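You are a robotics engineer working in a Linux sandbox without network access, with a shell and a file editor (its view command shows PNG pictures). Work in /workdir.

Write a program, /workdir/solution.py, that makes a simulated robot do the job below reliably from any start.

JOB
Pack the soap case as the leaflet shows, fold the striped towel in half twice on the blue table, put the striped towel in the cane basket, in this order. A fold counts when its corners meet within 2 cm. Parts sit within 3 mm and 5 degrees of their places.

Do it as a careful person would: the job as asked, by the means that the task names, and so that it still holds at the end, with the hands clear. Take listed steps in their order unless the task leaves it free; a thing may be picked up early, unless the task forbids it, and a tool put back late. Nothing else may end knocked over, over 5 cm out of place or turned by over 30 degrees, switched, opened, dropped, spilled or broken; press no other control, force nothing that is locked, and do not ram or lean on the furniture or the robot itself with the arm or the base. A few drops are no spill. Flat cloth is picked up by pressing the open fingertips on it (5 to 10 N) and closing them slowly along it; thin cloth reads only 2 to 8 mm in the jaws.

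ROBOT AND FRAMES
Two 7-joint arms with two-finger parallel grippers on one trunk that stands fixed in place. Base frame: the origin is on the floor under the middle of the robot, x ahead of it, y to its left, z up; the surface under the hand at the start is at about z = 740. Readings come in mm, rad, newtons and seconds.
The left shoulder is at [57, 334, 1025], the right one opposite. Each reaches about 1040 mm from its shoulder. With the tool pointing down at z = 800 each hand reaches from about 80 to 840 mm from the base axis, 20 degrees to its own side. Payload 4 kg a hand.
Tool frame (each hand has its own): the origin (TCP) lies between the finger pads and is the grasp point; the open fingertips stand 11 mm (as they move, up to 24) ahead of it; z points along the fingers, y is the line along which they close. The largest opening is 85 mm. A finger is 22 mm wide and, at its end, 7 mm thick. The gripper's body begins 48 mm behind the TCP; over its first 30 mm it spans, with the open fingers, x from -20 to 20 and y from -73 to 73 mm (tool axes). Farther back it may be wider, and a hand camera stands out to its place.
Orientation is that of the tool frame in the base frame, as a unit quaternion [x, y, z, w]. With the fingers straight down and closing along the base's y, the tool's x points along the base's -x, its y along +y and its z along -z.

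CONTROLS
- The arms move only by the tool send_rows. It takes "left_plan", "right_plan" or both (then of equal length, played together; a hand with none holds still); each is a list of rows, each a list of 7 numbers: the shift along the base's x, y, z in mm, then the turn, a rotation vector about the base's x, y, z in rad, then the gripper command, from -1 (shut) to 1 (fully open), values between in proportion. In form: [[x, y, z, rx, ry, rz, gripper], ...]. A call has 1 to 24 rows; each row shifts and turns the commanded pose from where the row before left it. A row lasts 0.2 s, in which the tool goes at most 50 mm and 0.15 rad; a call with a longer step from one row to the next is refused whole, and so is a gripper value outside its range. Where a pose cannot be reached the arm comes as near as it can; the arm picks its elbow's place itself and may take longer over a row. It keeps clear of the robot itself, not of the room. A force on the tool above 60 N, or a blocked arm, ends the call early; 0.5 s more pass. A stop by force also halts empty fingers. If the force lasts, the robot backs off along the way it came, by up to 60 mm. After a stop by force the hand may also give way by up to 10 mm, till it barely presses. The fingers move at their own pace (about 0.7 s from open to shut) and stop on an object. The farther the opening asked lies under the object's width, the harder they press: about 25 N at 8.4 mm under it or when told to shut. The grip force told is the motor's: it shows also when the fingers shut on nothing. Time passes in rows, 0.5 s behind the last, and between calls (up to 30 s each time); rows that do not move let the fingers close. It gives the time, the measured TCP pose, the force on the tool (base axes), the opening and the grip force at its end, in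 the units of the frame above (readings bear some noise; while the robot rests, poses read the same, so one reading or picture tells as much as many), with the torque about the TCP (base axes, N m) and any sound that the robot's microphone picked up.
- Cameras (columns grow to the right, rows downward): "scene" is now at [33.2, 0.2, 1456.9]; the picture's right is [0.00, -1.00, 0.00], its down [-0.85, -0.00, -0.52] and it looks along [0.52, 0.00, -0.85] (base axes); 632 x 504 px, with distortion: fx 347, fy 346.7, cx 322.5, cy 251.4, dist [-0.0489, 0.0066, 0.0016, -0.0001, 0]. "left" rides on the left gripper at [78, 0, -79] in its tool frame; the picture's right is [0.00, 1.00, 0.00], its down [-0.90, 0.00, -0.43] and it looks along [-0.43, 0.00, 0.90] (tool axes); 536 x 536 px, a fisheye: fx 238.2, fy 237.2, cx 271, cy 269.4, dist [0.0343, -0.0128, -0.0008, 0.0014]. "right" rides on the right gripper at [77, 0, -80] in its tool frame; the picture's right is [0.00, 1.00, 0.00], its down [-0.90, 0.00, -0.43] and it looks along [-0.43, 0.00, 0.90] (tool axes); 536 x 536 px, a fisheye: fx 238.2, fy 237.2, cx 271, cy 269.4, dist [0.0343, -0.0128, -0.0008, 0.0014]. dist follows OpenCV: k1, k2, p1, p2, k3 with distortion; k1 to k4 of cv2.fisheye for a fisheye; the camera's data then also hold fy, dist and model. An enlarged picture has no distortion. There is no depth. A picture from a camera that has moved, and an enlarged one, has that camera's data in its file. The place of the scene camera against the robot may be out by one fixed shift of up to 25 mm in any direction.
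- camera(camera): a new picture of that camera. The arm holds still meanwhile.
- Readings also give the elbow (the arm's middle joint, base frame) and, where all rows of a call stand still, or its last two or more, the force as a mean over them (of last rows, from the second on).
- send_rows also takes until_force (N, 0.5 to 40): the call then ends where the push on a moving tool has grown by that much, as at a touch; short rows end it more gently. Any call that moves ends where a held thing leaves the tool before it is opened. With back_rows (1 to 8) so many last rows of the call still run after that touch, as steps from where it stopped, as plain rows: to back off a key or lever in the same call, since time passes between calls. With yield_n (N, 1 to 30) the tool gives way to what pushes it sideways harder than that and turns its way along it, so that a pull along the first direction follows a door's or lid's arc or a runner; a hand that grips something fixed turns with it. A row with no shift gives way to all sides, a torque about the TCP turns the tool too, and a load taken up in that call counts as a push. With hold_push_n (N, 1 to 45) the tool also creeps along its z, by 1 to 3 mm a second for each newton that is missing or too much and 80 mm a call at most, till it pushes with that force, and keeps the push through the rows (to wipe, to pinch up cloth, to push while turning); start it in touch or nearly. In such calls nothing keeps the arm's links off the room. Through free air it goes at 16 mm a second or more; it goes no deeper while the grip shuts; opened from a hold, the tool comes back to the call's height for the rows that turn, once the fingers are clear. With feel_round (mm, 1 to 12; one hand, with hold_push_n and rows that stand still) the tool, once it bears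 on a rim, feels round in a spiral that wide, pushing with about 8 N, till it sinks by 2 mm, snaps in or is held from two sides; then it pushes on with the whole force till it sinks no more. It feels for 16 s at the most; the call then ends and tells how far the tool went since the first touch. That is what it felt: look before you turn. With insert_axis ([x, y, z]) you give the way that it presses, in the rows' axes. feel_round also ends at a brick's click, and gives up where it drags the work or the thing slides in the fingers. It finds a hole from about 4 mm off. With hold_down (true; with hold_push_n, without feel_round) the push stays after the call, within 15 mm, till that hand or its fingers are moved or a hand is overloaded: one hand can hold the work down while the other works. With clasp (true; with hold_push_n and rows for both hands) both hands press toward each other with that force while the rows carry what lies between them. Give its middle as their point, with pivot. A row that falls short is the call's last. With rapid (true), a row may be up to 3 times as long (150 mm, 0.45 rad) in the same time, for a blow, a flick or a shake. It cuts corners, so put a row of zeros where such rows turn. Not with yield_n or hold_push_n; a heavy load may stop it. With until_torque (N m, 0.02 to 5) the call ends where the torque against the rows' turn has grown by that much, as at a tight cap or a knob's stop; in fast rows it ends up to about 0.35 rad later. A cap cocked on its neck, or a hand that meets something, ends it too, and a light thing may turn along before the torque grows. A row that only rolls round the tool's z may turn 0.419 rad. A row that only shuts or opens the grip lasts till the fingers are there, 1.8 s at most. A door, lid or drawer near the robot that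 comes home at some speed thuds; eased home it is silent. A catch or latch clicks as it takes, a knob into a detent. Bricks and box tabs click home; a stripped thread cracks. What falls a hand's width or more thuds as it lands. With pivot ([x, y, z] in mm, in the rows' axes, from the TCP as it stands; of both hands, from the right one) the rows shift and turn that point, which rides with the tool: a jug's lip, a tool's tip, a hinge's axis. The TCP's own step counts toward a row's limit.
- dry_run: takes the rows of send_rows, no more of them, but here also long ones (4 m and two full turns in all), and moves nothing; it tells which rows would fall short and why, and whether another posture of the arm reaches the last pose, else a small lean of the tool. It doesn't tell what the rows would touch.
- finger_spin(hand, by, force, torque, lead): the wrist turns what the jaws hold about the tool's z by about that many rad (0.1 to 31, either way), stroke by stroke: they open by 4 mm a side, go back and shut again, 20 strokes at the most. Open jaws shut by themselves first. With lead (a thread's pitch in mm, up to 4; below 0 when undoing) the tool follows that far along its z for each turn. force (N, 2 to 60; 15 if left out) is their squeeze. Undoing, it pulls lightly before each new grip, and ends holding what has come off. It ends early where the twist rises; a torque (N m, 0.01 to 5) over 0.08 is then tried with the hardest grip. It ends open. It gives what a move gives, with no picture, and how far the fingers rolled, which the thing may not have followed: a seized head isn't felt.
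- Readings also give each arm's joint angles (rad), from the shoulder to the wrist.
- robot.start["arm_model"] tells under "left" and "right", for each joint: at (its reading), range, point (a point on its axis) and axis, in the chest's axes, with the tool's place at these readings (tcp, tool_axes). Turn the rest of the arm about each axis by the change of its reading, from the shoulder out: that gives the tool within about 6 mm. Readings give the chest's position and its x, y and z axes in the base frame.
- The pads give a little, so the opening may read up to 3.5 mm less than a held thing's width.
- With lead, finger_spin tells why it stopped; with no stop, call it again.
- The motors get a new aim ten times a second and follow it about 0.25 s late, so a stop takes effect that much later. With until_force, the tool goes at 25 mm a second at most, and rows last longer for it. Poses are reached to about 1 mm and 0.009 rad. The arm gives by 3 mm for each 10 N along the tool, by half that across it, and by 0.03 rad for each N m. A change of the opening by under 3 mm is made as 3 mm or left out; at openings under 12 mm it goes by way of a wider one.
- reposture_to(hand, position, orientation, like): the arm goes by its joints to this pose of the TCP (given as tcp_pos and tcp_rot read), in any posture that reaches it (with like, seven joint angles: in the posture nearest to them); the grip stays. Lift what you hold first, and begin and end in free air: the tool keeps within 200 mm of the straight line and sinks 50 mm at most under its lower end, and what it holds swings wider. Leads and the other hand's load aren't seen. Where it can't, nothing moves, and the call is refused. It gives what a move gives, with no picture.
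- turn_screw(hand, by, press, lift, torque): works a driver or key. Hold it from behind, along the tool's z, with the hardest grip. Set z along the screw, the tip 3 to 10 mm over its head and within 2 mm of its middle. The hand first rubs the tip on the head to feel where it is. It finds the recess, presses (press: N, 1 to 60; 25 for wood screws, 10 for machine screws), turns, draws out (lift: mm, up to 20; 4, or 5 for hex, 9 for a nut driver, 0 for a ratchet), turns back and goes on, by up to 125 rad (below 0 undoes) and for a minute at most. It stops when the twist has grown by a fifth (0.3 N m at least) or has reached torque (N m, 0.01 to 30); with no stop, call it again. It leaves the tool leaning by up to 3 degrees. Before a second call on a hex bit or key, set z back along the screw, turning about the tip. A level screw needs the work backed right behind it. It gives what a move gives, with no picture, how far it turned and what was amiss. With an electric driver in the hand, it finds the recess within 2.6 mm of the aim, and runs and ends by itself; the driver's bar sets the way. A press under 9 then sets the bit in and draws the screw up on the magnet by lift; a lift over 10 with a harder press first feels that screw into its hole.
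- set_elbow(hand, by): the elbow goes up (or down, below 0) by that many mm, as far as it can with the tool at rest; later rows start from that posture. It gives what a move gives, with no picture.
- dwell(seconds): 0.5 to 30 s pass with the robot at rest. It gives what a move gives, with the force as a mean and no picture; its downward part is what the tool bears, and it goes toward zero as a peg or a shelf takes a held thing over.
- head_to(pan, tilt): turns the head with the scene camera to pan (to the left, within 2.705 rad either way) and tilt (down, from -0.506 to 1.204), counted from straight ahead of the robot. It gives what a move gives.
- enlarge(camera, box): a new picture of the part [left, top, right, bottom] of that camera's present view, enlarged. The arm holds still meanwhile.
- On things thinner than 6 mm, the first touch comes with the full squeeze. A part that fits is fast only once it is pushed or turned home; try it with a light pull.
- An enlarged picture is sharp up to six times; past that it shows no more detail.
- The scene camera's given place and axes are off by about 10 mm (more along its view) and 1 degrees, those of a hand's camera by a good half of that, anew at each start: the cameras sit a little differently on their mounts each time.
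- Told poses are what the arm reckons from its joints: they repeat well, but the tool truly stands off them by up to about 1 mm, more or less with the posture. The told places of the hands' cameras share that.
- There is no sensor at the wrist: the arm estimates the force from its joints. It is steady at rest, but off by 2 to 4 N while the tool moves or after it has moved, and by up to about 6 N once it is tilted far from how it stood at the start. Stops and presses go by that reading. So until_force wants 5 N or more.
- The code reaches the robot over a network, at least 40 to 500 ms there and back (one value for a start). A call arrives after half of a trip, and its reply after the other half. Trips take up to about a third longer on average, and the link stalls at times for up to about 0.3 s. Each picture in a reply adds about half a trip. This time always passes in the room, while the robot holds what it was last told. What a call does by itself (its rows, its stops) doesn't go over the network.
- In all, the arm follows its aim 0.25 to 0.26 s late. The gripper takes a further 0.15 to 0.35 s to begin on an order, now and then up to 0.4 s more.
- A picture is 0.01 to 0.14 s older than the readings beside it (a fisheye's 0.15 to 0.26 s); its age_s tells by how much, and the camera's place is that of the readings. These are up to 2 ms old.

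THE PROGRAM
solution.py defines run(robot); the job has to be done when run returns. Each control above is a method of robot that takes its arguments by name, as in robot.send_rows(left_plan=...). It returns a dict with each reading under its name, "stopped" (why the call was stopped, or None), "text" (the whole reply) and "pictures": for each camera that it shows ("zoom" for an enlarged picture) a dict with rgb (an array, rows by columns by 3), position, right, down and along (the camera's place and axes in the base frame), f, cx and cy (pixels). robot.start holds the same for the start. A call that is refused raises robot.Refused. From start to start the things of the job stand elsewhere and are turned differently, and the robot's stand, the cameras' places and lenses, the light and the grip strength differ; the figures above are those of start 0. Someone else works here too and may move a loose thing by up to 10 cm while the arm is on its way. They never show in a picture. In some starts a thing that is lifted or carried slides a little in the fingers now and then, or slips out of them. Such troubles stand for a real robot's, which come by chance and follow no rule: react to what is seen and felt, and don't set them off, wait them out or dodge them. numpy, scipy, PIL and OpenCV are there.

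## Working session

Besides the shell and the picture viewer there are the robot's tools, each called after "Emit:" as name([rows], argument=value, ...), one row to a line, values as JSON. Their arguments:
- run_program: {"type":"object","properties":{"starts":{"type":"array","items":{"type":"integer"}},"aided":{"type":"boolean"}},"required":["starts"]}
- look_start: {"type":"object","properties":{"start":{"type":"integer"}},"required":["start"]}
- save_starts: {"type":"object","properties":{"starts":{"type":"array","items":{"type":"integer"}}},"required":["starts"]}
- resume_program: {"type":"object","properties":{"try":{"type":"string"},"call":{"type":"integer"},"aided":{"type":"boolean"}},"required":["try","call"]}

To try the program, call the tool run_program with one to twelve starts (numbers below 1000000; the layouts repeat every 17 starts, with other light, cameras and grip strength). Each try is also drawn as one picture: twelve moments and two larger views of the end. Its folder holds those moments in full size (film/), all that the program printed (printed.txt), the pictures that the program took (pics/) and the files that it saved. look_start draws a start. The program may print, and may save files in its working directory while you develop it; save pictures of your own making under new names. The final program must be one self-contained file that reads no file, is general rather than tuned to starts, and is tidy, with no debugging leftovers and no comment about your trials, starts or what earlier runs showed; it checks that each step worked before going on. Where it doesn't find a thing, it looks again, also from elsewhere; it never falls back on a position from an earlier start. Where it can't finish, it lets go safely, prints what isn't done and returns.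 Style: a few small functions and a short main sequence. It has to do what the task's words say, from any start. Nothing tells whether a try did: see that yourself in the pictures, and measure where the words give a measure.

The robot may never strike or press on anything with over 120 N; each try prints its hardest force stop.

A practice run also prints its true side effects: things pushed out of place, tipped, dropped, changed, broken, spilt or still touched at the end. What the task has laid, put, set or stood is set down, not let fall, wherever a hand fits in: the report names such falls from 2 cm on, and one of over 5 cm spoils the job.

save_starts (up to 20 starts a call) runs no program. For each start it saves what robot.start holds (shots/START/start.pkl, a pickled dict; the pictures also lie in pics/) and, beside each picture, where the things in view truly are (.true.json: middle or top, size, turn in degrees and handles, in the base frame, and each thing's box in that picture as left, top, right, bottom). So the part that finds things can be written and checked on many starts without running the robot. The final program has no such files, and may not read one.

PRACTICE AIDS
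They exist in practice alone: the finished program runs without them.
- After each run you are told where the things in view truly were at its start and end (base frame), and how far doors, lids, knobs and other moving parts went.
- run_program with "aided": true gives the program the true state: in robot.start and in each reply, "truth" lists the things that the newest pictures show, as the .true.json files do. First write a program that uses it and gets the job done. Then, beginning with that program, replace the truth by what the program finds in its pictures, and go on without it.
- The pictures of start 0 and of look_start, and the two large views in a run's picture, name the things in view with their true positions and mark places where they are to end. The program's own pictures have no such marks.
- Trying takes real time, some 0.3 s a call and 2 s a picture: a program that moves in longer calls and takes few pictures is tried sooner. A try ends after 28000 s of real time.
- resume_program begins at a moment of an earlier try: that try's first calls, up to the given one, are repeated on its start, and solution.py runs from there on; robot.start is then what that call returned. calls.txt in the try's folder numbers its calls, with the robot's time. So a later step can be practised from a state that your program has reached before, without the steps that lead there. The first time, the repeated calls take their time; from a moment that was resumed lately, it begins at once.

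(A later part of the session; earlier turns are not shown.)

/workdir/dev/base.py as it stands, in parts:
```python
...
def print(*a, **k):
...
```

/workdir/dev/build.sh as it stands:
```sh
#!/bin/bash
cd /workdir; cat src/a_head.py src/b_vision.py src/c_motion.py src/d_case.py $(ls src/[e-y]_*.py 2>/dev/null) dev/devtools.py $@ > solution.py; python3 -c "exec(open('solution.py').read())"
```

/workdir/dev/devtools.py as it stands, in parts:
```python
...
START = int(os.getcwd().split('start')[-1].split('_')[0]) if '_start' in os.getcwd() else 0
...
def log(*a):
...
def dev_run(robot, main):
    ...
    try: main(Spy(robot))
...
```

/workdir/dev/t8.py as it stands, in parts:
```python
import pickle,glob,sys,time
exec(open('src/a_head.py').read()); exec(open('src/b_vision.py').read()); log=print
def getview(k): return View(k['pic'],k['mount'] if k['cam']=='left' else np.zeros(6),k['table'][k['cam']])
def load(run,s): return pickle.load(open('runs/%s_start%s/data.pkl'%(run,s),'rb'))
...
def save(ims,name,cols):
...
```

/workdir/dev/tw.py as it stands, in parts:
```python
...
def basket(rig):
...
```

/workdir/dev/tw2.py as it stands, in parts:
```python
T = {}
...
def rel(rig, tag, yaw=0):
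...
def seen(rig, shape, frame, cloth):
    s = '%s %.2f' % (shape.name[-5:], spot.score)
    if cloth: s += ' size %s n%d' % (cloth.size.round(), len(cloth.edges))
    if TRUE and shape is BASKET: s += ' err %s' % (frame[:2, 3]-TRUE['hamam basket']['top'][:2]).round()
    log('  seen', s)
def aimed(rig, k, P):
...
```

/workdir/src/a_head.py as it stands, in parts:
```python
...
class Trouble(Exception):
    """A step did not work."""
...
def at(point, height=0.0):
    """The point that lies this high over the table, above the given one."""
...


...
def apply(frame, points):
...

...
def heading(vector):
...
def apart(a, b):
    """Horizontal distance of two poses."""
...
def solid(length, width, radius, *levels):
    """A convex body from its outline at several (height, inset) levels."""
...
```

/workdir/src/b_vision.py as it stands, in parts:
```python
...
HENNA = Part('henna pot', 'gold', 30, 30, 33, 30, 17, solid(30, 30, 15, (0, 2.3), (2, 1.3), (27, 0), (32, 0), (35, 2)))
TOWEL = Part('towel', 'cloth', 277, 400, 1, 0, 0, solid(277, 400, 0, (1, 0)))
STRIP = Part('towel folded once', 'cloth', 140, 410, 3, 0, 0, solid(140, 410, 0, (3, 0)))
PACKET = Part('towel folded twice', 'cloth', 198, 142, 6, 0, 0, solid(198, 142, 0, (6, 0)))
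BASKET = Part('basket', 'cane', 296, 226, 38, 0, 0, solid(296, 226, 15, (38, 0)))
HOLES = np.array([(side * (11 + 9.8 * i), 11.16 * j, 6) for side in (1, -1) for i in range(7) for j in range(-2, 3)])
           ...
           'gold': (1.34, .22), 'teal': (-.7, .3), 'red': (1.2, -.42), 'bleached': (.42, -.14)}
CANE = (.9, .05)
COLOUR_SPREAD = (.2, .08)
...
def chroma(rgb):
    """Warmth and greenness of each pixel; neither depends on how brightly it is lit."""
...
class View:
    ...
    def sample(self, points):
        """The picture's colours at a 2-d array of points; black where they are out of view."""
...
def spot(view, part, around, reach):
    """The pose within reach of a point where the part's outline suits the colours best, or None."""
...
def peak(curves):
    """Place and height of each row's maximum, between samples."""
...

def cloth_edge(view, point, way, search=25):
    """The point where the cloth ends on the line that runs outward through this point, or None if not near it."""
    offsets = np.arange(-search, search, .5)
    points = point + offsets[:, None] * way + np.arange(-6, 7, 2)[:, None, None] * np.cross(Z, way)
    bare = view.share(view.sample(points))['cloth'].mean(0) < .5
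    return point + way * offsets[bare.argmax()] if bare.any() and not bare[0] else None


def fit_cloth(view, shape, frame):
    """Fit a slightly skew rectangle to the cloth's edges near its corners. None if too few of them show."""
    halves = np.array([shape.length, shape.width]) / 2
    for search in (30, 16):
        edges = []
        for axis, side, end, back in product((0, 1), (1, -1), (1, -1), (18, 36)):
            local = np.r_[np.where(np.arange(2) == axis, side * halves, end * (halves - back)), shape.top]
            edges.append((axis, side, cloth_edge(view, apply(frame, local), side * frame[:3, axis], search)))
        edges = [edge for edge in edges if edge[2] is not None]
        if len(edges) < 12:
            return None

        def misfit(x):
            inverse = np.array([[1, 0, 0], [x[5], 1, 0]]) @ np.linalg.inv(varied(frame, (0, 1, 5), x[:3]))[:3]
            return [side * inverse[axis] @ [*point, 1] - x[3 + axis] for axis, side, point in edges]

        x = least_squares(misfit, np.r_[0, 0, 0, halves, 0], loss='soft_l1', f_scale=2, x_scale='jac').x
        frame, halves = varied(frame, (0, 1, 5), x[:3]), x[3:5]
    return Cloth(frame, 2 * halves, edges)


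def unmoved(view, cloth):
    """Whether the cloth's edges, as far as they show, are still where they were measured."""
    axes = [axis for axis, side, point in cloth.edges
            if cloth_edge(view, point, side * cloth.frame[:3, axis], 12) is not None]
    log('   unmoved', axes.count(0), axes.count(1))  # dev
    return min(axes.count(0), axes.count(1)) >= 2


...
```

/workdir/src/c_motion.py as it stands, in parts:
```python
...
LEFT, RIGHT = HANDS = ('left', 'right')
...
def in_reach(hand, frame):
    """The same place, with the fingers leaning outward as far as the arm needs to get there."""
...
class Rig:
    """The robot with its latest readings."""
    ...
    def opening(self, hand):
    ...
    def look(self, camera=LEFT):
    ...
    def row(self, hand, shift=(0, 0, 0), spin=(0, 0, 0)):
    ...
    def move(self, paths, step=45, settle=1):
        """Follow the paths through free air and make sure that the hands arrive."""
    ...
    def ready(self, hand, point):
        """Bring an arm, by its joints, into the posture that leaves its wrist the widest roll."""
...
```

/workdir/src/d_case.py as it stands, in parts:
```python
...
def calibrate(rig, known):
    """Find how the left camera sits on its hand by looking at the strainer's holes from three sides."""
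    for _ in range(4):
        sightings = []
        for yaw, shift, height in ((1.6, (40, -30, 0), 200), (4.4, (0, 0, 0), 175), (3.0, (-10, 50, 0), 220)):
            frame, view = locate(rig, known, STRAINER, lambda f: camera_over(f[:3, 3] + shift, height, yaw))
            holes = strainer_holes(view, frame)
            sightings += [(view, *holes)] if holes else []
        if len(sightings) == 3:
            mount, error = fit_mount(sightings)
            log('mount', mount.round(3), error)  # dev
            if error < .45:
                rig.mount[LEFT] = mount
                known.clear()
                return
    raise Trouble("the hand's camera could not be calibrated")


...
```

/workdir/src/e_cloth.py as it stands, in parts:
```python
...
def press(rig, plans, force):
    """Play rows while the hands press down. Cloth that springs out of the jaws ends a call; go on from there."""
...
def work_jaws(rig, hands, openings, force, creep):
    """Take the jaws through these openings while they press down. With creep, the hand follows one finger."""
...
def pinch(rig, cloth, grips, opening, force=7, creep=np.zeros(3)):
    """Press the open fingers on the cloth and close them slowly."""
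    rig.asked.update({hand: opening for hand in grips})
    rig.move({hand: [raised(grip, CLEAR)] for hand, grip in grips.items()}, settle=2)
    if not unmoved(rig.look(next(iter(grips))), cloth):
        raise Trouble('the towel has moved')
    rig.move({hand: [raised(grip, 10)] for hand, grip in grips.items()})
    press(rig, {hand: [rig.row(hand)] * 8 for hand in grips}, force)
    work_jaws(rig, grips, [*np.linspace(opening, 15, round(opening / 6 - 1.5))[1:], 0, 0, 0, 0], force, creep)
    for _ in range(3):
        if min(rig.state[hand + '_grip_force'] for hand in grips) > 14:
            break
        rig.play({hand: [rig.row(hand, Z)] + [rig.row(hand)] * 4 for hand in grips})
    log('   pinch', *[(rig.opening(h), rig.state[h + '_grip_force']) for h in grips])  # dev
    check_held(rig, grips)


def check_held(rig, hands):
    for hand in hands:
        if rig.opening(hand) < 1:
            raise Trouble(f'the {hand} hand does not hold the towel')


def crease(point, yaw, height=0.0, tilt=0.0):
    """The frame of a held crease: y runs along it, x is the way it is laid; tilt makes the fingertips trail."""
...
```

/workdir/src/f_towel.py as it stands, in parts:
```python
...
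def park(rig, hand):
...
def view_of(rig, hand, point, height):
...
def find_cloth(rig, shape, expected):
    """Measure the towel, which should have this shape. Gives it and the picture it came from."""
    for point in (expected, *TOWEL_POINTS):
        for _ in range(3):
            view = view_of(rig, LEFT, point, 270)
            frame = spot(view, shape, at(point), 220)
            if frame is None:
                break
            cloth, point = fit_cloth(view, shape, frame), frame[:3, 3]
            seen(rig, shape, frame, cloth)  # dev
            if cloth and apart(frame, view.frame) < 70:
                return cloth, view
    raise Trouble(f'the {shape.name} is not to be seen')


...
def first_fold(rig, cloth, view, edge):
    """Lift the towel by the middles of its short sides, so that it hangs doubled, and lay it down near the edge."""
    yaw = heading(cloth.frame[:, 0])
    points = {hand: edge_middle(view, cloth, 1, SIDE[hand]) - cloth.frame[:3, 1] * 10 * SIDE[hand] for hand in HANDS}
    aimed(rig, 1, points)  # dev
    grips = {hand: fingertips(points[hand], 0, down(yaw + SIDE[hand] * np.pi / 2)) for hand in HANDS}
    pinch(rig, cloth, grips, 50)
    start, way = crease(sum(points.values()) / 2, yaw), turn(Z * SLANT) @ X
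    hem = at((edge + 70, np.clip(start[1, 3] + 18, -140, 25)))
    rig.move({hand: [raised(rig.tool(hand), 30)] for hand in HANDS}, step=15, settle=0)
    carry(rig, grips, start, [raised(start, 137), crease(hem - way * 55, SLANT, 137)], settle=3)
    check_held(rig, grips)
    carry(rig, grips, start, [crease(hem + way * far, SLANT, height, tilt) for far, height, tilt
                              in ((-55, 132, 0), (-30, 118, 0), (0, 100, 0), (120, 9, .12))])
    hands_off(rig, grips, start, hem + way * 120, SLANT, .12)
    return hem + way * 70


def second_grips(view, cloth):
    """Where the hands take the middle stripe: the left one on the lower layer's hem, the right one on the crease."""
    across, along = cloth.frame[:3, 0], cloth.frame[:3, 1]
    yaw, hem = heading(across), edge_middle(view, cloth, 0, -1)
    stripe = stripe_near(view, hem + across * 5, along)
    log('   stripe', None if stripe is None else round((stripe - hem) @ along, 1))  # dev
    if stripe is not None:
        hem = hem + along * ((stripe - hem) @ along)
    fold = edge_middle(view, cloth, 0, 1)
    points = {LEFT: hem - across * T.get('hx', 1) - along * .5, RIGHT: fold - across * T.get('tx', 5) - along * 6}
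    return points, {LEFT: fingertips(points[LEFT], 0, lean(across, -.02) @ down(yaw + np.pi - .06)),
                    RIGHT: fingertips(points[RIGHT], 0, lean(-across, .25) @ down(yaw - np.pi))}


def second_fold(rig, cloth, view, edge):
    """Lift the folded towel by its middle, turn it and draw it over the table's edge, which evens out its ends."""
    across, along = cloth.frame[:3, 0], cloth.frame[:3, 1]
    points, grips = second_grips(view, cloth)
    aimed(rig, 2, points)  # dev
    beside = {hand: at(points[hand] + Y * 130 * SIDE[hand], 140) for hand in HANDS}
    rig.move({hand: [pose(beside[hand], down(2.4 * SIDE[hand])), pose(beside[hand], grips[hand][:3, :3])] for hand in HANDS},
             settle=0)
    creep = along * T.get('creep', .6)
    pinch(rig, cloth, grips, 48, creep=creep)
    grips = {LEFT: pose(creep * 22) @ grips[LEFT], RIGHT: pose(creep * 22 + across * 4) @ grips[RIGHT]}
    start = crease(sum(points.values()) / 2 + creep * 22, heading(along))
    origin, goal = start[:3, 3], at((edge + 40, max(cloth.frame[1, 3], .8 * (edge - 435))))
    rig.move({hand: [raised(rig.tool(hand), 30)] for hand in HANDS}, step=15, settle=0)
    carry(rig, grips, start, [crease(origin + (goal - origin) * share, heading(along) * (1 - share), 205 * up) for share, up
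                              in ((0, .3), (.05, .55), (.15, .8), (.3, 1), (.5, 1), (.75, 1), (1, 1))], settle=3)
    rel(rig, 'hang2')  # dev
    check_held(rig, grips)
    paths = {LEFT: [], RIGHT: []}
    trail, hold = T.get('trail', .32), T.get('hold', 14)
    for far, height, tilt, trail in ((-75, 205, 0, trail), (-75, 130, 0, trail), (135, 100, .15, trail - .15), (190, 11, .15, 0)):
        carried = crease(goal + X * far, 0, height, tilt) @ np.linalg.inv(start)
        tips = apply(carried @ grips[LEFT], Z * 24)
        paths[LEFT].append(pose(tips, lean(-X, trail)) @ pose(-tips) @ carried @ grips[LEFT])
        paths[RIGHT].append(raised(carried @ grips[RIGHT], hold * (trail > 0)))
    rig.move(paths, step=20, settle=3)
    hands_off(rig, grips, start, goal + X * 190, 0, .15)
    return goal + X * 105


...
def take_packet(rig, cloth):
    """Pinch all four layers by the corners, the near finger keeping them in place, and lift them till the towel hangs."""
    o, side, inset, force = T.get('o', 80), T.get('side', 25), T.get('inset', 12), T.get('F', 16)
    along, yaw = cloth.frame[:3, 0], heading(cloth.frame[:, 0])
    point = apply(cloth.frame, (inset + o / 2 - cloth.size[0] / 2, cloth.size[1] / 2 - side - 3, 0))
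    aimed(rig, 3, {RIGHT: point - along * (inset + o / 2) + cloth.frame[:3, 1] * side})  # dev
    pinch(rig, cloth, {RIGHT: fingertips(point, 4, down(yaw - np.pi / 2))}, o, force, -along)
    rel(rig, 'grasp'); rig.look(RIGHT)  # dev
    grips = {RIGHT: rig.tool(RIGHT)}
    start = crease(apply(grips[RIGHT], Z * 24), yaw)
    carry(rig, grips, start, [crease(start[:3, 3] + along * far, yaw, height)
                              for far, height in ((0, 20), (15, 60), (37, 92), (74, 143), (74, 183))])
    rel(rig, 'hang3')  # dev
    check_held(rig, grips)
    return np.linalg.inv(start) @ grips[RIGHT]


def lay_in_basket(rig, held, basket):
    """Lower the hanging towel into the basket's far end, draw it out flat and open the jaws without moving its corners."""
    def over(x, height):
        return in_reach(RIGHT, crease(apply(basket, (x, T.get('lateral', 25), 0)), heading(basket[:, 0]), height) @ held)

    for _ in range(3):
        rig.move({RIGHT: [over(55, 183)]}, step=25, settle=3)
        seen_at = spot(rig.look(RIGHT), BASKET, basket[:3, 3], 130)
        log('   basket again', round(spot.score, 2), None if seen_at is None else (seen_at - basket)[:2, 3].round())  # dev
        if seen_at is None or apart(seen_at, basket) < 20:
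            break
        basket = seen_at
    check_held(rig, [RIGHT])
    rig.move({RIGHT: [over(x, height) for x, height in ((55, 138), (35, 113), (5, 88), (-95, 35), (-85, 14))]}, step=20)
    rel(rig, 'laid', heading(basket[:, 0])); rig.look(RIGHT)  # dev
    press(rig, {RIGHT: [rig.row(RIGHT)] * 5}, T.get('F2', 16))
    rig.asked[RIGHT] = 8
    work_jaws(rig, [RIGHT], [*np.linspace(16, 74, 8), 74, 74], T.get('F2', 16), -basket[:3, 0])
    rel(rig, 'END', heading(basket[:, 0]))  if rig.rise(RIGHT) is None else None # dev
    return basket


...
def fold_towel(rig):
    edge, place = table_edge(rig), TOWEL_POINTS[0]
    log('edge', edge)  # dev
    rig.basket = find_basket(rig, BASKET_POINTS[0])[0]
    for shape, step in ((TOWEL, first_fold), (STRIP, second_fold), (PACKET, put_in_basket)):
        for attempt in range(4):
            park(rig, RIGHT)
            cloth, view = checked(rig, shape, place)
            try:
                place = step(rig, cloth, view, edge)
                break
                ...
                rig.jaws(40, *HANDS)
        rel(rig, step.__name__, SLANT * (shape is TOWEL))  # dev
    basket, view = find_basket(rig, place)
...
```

View /workdir/my/a4.png

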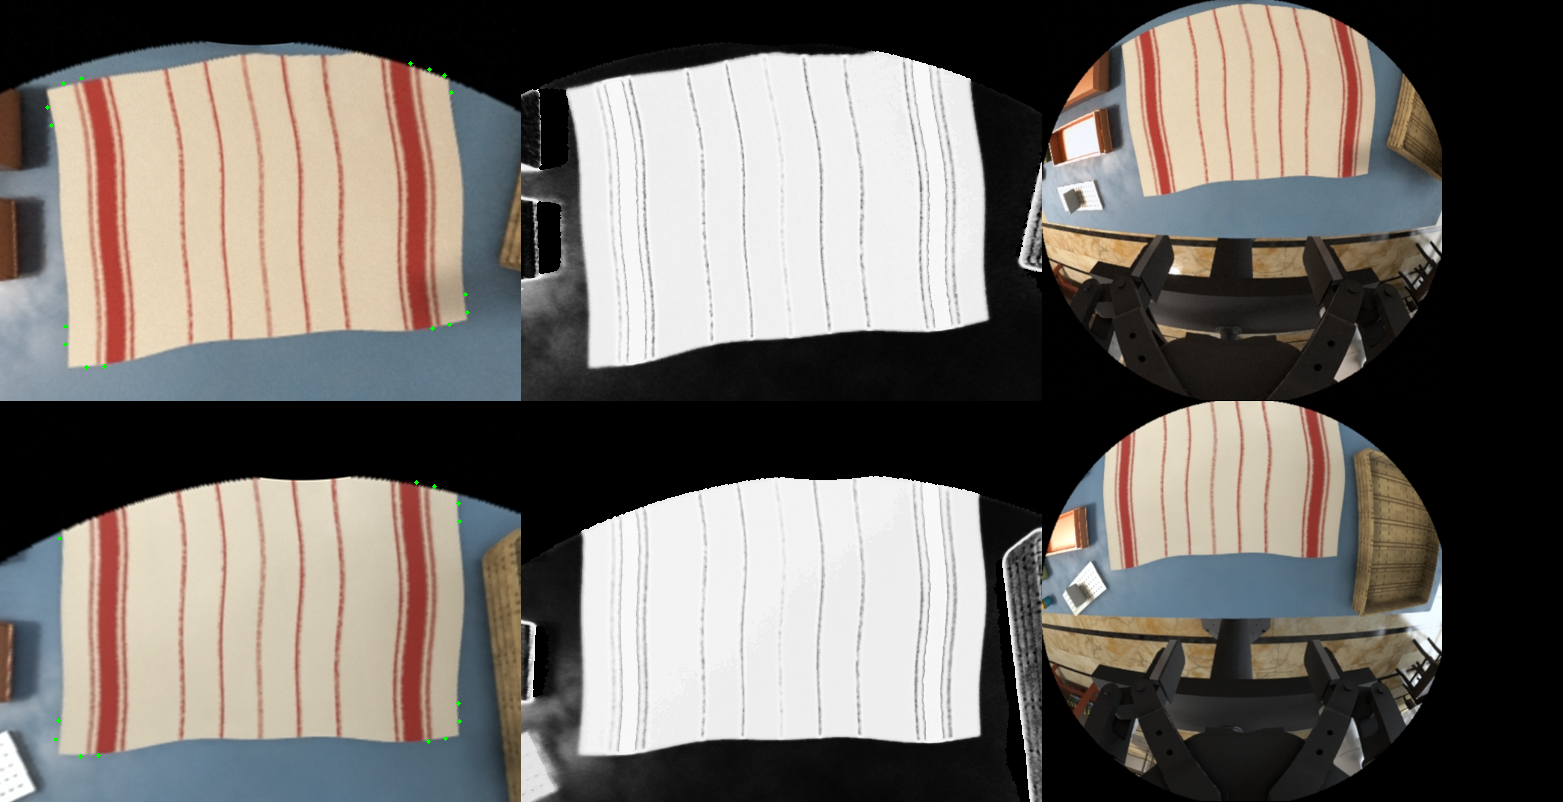

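```bash
cd /workdir && python3 - <<'E'
p='src/b_vision.py'; s=open(p).read()
i=s.index('def cloth_edge('); j=s.index('def fit_cloth(')
s=s[:i]+'''def cloth_edge(view, point, way, search=25):
    """Where cloth gives way to table on the line that runs outward through this point; None if not near it."""
    offsets = np.arange(-search - 4, search + 4.1, .5)
    rgb = view.sample(point + offsets[:, None] * way + np.arange(-6, 7, 2)[:, None, None] * np.cross(Z, way))
    warmth = np.where(rgb.max(-1) > 20, np.minimum(chroma(rgb)[..., 0] - view.table[0], CREAM), CREAM).mean(0)
    slope = -np.gradient(cv2.GaussianBlur(warmth[None], (13, 1), 2), axis=1)
    index = peak(slope[:, 8:-8])[0][0] + 8
    inside, outside = warmth[int(index) - 7], warmth[int(index) + 7]
    return point + way * (offsets[0] + index / 2) if inside - outside > .15 and inside > CREAM - .15 else None


'''+s[j:]
s=s.replace("CANE = (.9, .05)","CANE, CREAM = (.9, .05), .55")
open(p,'w').write(s)
E
cat > dev/t10.py <<'E'
exec(open('dev/t8.py').read())
for s in sys.argv[2:]:
  for k in load(sys.argv[1],s):
    if 'find_cloth' not in k['tag']: continue
    v=getview(k); t=k['truth']['striped towel']; c=np.array(t['own_corners'],float); sh=TOWEL if t['lies_open']>.8 else STRIP if t['lies_open']>.4 else PACKET
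    f=spot(v,sh,at(t['centre']),100); cl=f is not None and fit_cloth(v,sh,f)
    if not cl: print(s,sh.name,'none'); continue
    L=apply(np.linalg.inv(cl.frame),c)[:,:2].round().astype(int).tolist(); e=''
    for a,sd in ((0,-1),(0,1),(1,1),(1,-1)):
        w=sd*cl.frame[:3,a]; p=cloth_edge(v,cl.frame[:3,3]+w*cl.size[a]/2+Z*2,w); e+=' %s'%(None if p is None else round((p-cl.frame[:3,3])@w,1))
    print(s,sh.name[-5:],len(cl.edges),cl.size.round(1),L,e)
E
python3 dev/t10.py 047 2652 2655 2659 2664
```

```text
2652 towel 14 [283.6 400.7] [[-137, 204], [-138, -196], [140, -206], [139, 195]]  133.7 151.7 199.6 206.3
2652  once 15 [143.1 408.2] [[-66, 206], [-68, -195], [-59, -207], [-62, 193]]  75.1 68.6 202.5 203.2
2652 twice 15 [199.9 144.4] [[-99, 63], [-99, 52], [-99, 58], [-98, 54]]  99.5 103.5 71.5 77.4
2655 towel none
2655 towel 16 [284.2 401.6] [[-138, 208], [-140, -193], [138, -205], [139, 197]]  134.2 152.0 198.6 207.0
2655  once 16 [141.9 408.8] [[-67, 210], [-70, -192], [-60, -205], [-64, 195]]  75.2 67.9 202.3 203.5
2655 towel folded twice none
2655 towel folded twice none
2655 towel folded twice none
2655 towel folded twice none
2655 towel folded twice none
2659 towel 14 [282.9 400.8] [[-139, 207], [-138, -195], [139, -205], [138, 196]]  133.4 151.5 198.1 206.6
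2659 towel 16 [283.2 400.7] [[-139, 207], [-138, -195], [139, -205], [138, 196]]  133.6 151.2 198.2 206.4
2659  once 16 [142.  407.8] [[-68, 209], [-69, -193], [-59, -206], [-65, 195]]  76.2 67.6 201.7 202.3
2659  once 15 [142.2 396.3] [[-68, 203], [-70, -186], [-62, -197], [-66, 188]]  72.8 71.2 196.2 196.8
2659 twice 15 [201.1 142.6] [[-99, 63], [-101, 55], [-100, 62], [-98, 57]]  99.3 103.0 72.9 77.7
2664 towel 12 [284.9 401.6] [[-139, 205], [-139, -196], [138, -205], [137, 196]]  134.6 151.5 198.3 206.8
2664  once 16 [145.8 401.3] [[-69, 200], [-43, -201], [-73, -201], [-65, 198]]  83.0 71.4 198.7 200.1
2664  once 14 [141.2 386.1] [[-70, 189], [-50, -188], [-81, -185], [-67, 187]]  79.1 79.5 191.5 192.5
```

```bash
cd /workdir && cat > dev/t11.py <<'E'
exec(open('dev/t8.py').read())
ims=[]
for s in sys.argv[2:]:
    K=load(sys.argv[1],s); i=[n for n,k in enumerate(K) if 'take_packet' in k['tag'] and not k['tag'].startswith('pinch')]
    if not i: continue
    j=[n for n,k in enumerate(K) if k['tag'].startswith('lay_in_basket')]
    for n in (i[-1],j[-1] if j else -1,-1): ims.append(np.clip(getview(K[n]).rgb[60:420,88:448],0,255))
save(ims,'a5.png',6 if len(ims)>6 else 3)
E
python3 dev/t11.py 047 2652 2659
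```

```text
(no output)
```

View /workdir/my/a5.png

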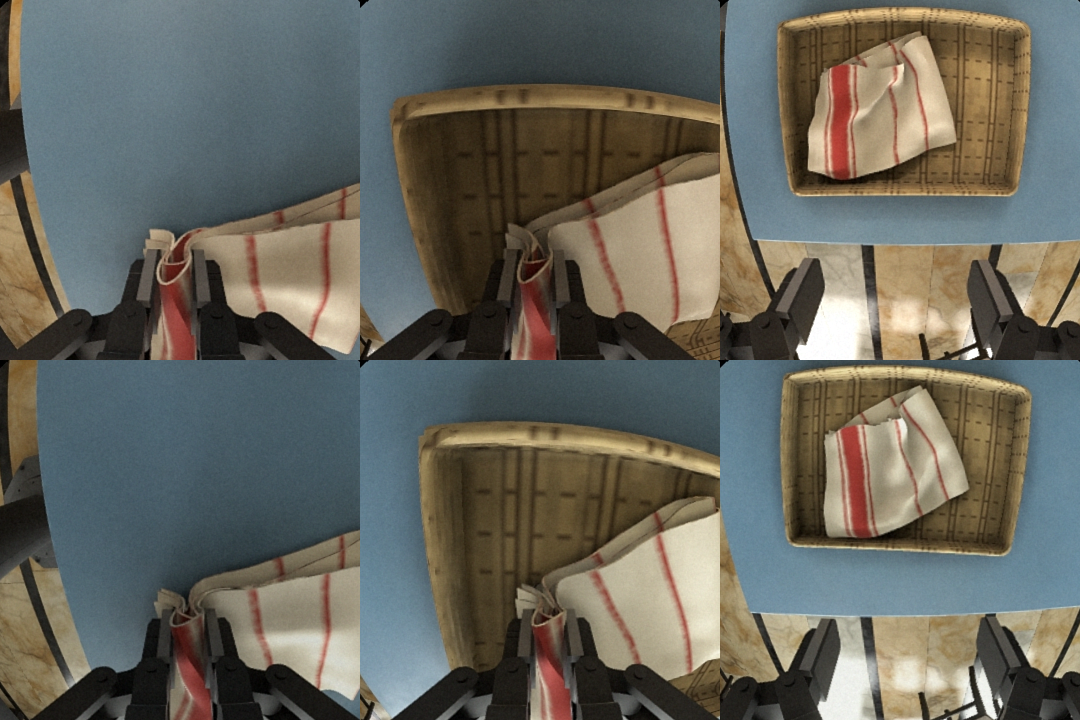

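```bash
cd /workdir && python3 - <<'E'
p='src/e_cloth.py'; s=open(p).read()
s=s.replace("""    check_held(rig, grips)


def check_held(rig, hands):
    for hand in hands:
        if rig.opening(hand) < 1:
            raise Trouble(f'the {hand} hand does not hold the towel')
""","""    if not holding(rig, grips):
        unpinch(rig, grips, opening, force, creep)
        raise Trouble('the fingers did not get hold of the towel')


def unpinch(rig, hands, opening, force, creep):
    \"\"\"Open the jaws while they press down, which draws the pinched ridge flat again.\"\"\"
    press(rig, {hand: [rig.row(hand)] * 5 for hand in hands}, force)
    work_jaws(rig, hands, [*np.linspace(16, opening, round(opening / 8 - 1)), opening, opening], force, creep)


def holding(rig, hands):
    return all(rig.opening(hand) > 1.7 for hand in hands)


def check_held(rig, hands):
    if not holding(rig, hands):
        raise Trouble('the towel has slipped out')
""")
open(p,'w').write(s)
p='src/b_vision.py'; s=open(p).read()
s=s.replace("'cloth', 277, 400, 1, 0, 0, solid(277, 400, 0, (1, 0)))","'cloth', 283, 401, 1, 0, 0, solid(283, 401, 0, (1, 0)))")
s=s.replace("'cloth', 140, 410, 3, 0, 0, solid(140, 410, 0, (3, 0)))","'cloth', 142, 408, 3, 0, 0, solid(142, 408, 0, (3, 0)))")
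s=s.replace("'cloth', 198, 142, 6, 0, 0, solid(198, 142, 0, (6, 0)))","'cloth', 200, 143, 6, 0, 0, solid(200, 143, 0, (6, 0)))")
s=s.replace("'cane', 296, 226, 38, 0, 0, solid(296, 226, 15, (38, 0)))","'cane', 290, 216, 38, 0, 0, solid(290, 216, 12, (38, 0)))")
open(p,'w').write(s)
p='src/f_towel.py'; s=open(p).read()
s=s.replace("""            view = view_of(rig, LEFT, point, 270)
""","""            view = view_of(rig, LEFT, at(point) + X * 25, 320 if shape is TOWEL else 260)
""")
s=s.replace("apart(frame, view.frame) < 70:","np.linalg.norm(view.frame[:2, 3] - point[:2] - (25, 0)) < 40:")
s=s.replace("(edge + 70,","(edge + 78,").replace("(edge + 40, max(cloth.frame[1, 3], .8 * (edge - 435)))","(edge + 48, max(cloth.frame[1, 3], .8 * (edge - 427)))")
s=s.replace("def second_grips(view, cloth):","def second_grips(view, cloth, attempt):").replace("second_grips(view, cloth)\n","second_grips(view, cloth, rig.attempt)\n")
s=s.replace("T.get('hx', 1)","(T.get('hx', 1) - attempt)").replace("T.get('tx', 5)","(T.get('tx', 5) + 2 * attempt)")
s=s.replace("            park(rig, RIGHT)\n","            park(rig, RIGHT); rig.attempt = attempt\n")
s=s.replace("cloth.size[1] / 2 - side - 3, 0)","cloth.size[1] / 2 - side - 12, 0)")
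s=s.replace("""    def over(x, height):
        return in_reach(RIGHT, crease(apply(basket, (x, T.get('lateral', 25), 0)), heading(basket[:, 0]), height) @ held)
""","""    def over(x, y, height):
        return in_reach(RIGHT, crease(apply(basket, (x, y, 0)), heading(basket[:, 0]), height) @ held)
""")
s=s.replace("[over(55, 183)]","[over(95, 20, 205)]")
i=s.index("    rig.move({RIGHT: [over(x, height) for"); j=s.index("    rel(rig, 'END'")
s=s[:i]+"""    rig.move({RIGHT: [over(*step) for step in ((95, 20, 138), (75, 22, 113), (45, 28, 88), (-52, 48, 35), (-42, 48, 14))]}, step=20)
    rel(rig, 'laid', heading(basket[:, 0])); rig.look(RIGHT)  # dev
    unpinch(rig, [RIGHT], 74, T.get('F2', 16), basket[:3, 0] * T.get('undo', .5))
    if T.get('undo', .5) < 0: press(rig, {RIGHT: [rig.row(RIGHT, -basket[:3, 0] * 10)] * 5}, T.get('F2', 16))
"""+s[j:]
open(p,'w').write(s)
p='dev/tw2.py'; s=open(p).read()
s=s.replace("    log('  seen', s)","    if cloth and (abs(cloth.size-(shape.length, shape.width)).max() > 5 or len(cloth.edges) < 15) or spot.score < 1: log('  seen', s)")
open(p,'w').write(s)
E
sed -i "s/log('mount', mount.round(3), error)/error > .2 and log('mount', error)/" src/d_case.py
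sed -i "s/    log('   unmoved', axes.count(0), axes.count(1))/    min(axes.count(0), axes.count(1)) < 4 and log('   unmoved', axes.count(0), axes.count(1))/" src/b_vision.py
sed -i "/log('edge', edge)/d; s/        rel(rig, step.__name__, SLANT/        shape is not PACKET and rel(rig, step.__name__, SLANT/" src/f_towel.py
cat > dev/m3.py <<'E'
def main(robot):
    rig = Rig(robot); V = START//17 % 12
    T.update(tx=[7, 9][V % 2], hx=[1, -.5][V//2 % 2], side=[18, 27][V//6], undo=[-1, .5, 1][V % 3]); log(V, T)
    rig.ready(RIGHT, (420, -380, 1040)); rig.ready(LEFT, (520, 340, 1040))
    calibrate(rig, {}); fold_towel(rig)
def run(robot): dev_run(robot, main)
E
dev/build.sh dev/tw2.py dev/m3.py; python3 -c "
print([2652+V*17+l for V,l in enumerate((1,2,4,5,6,8,9,10,11,13,14,15))])"
```

```text
[2653, 2671, 2690, 2708, 2726, 2745, 2763, 2781, 2799, 2818, 2836, 2854]
```

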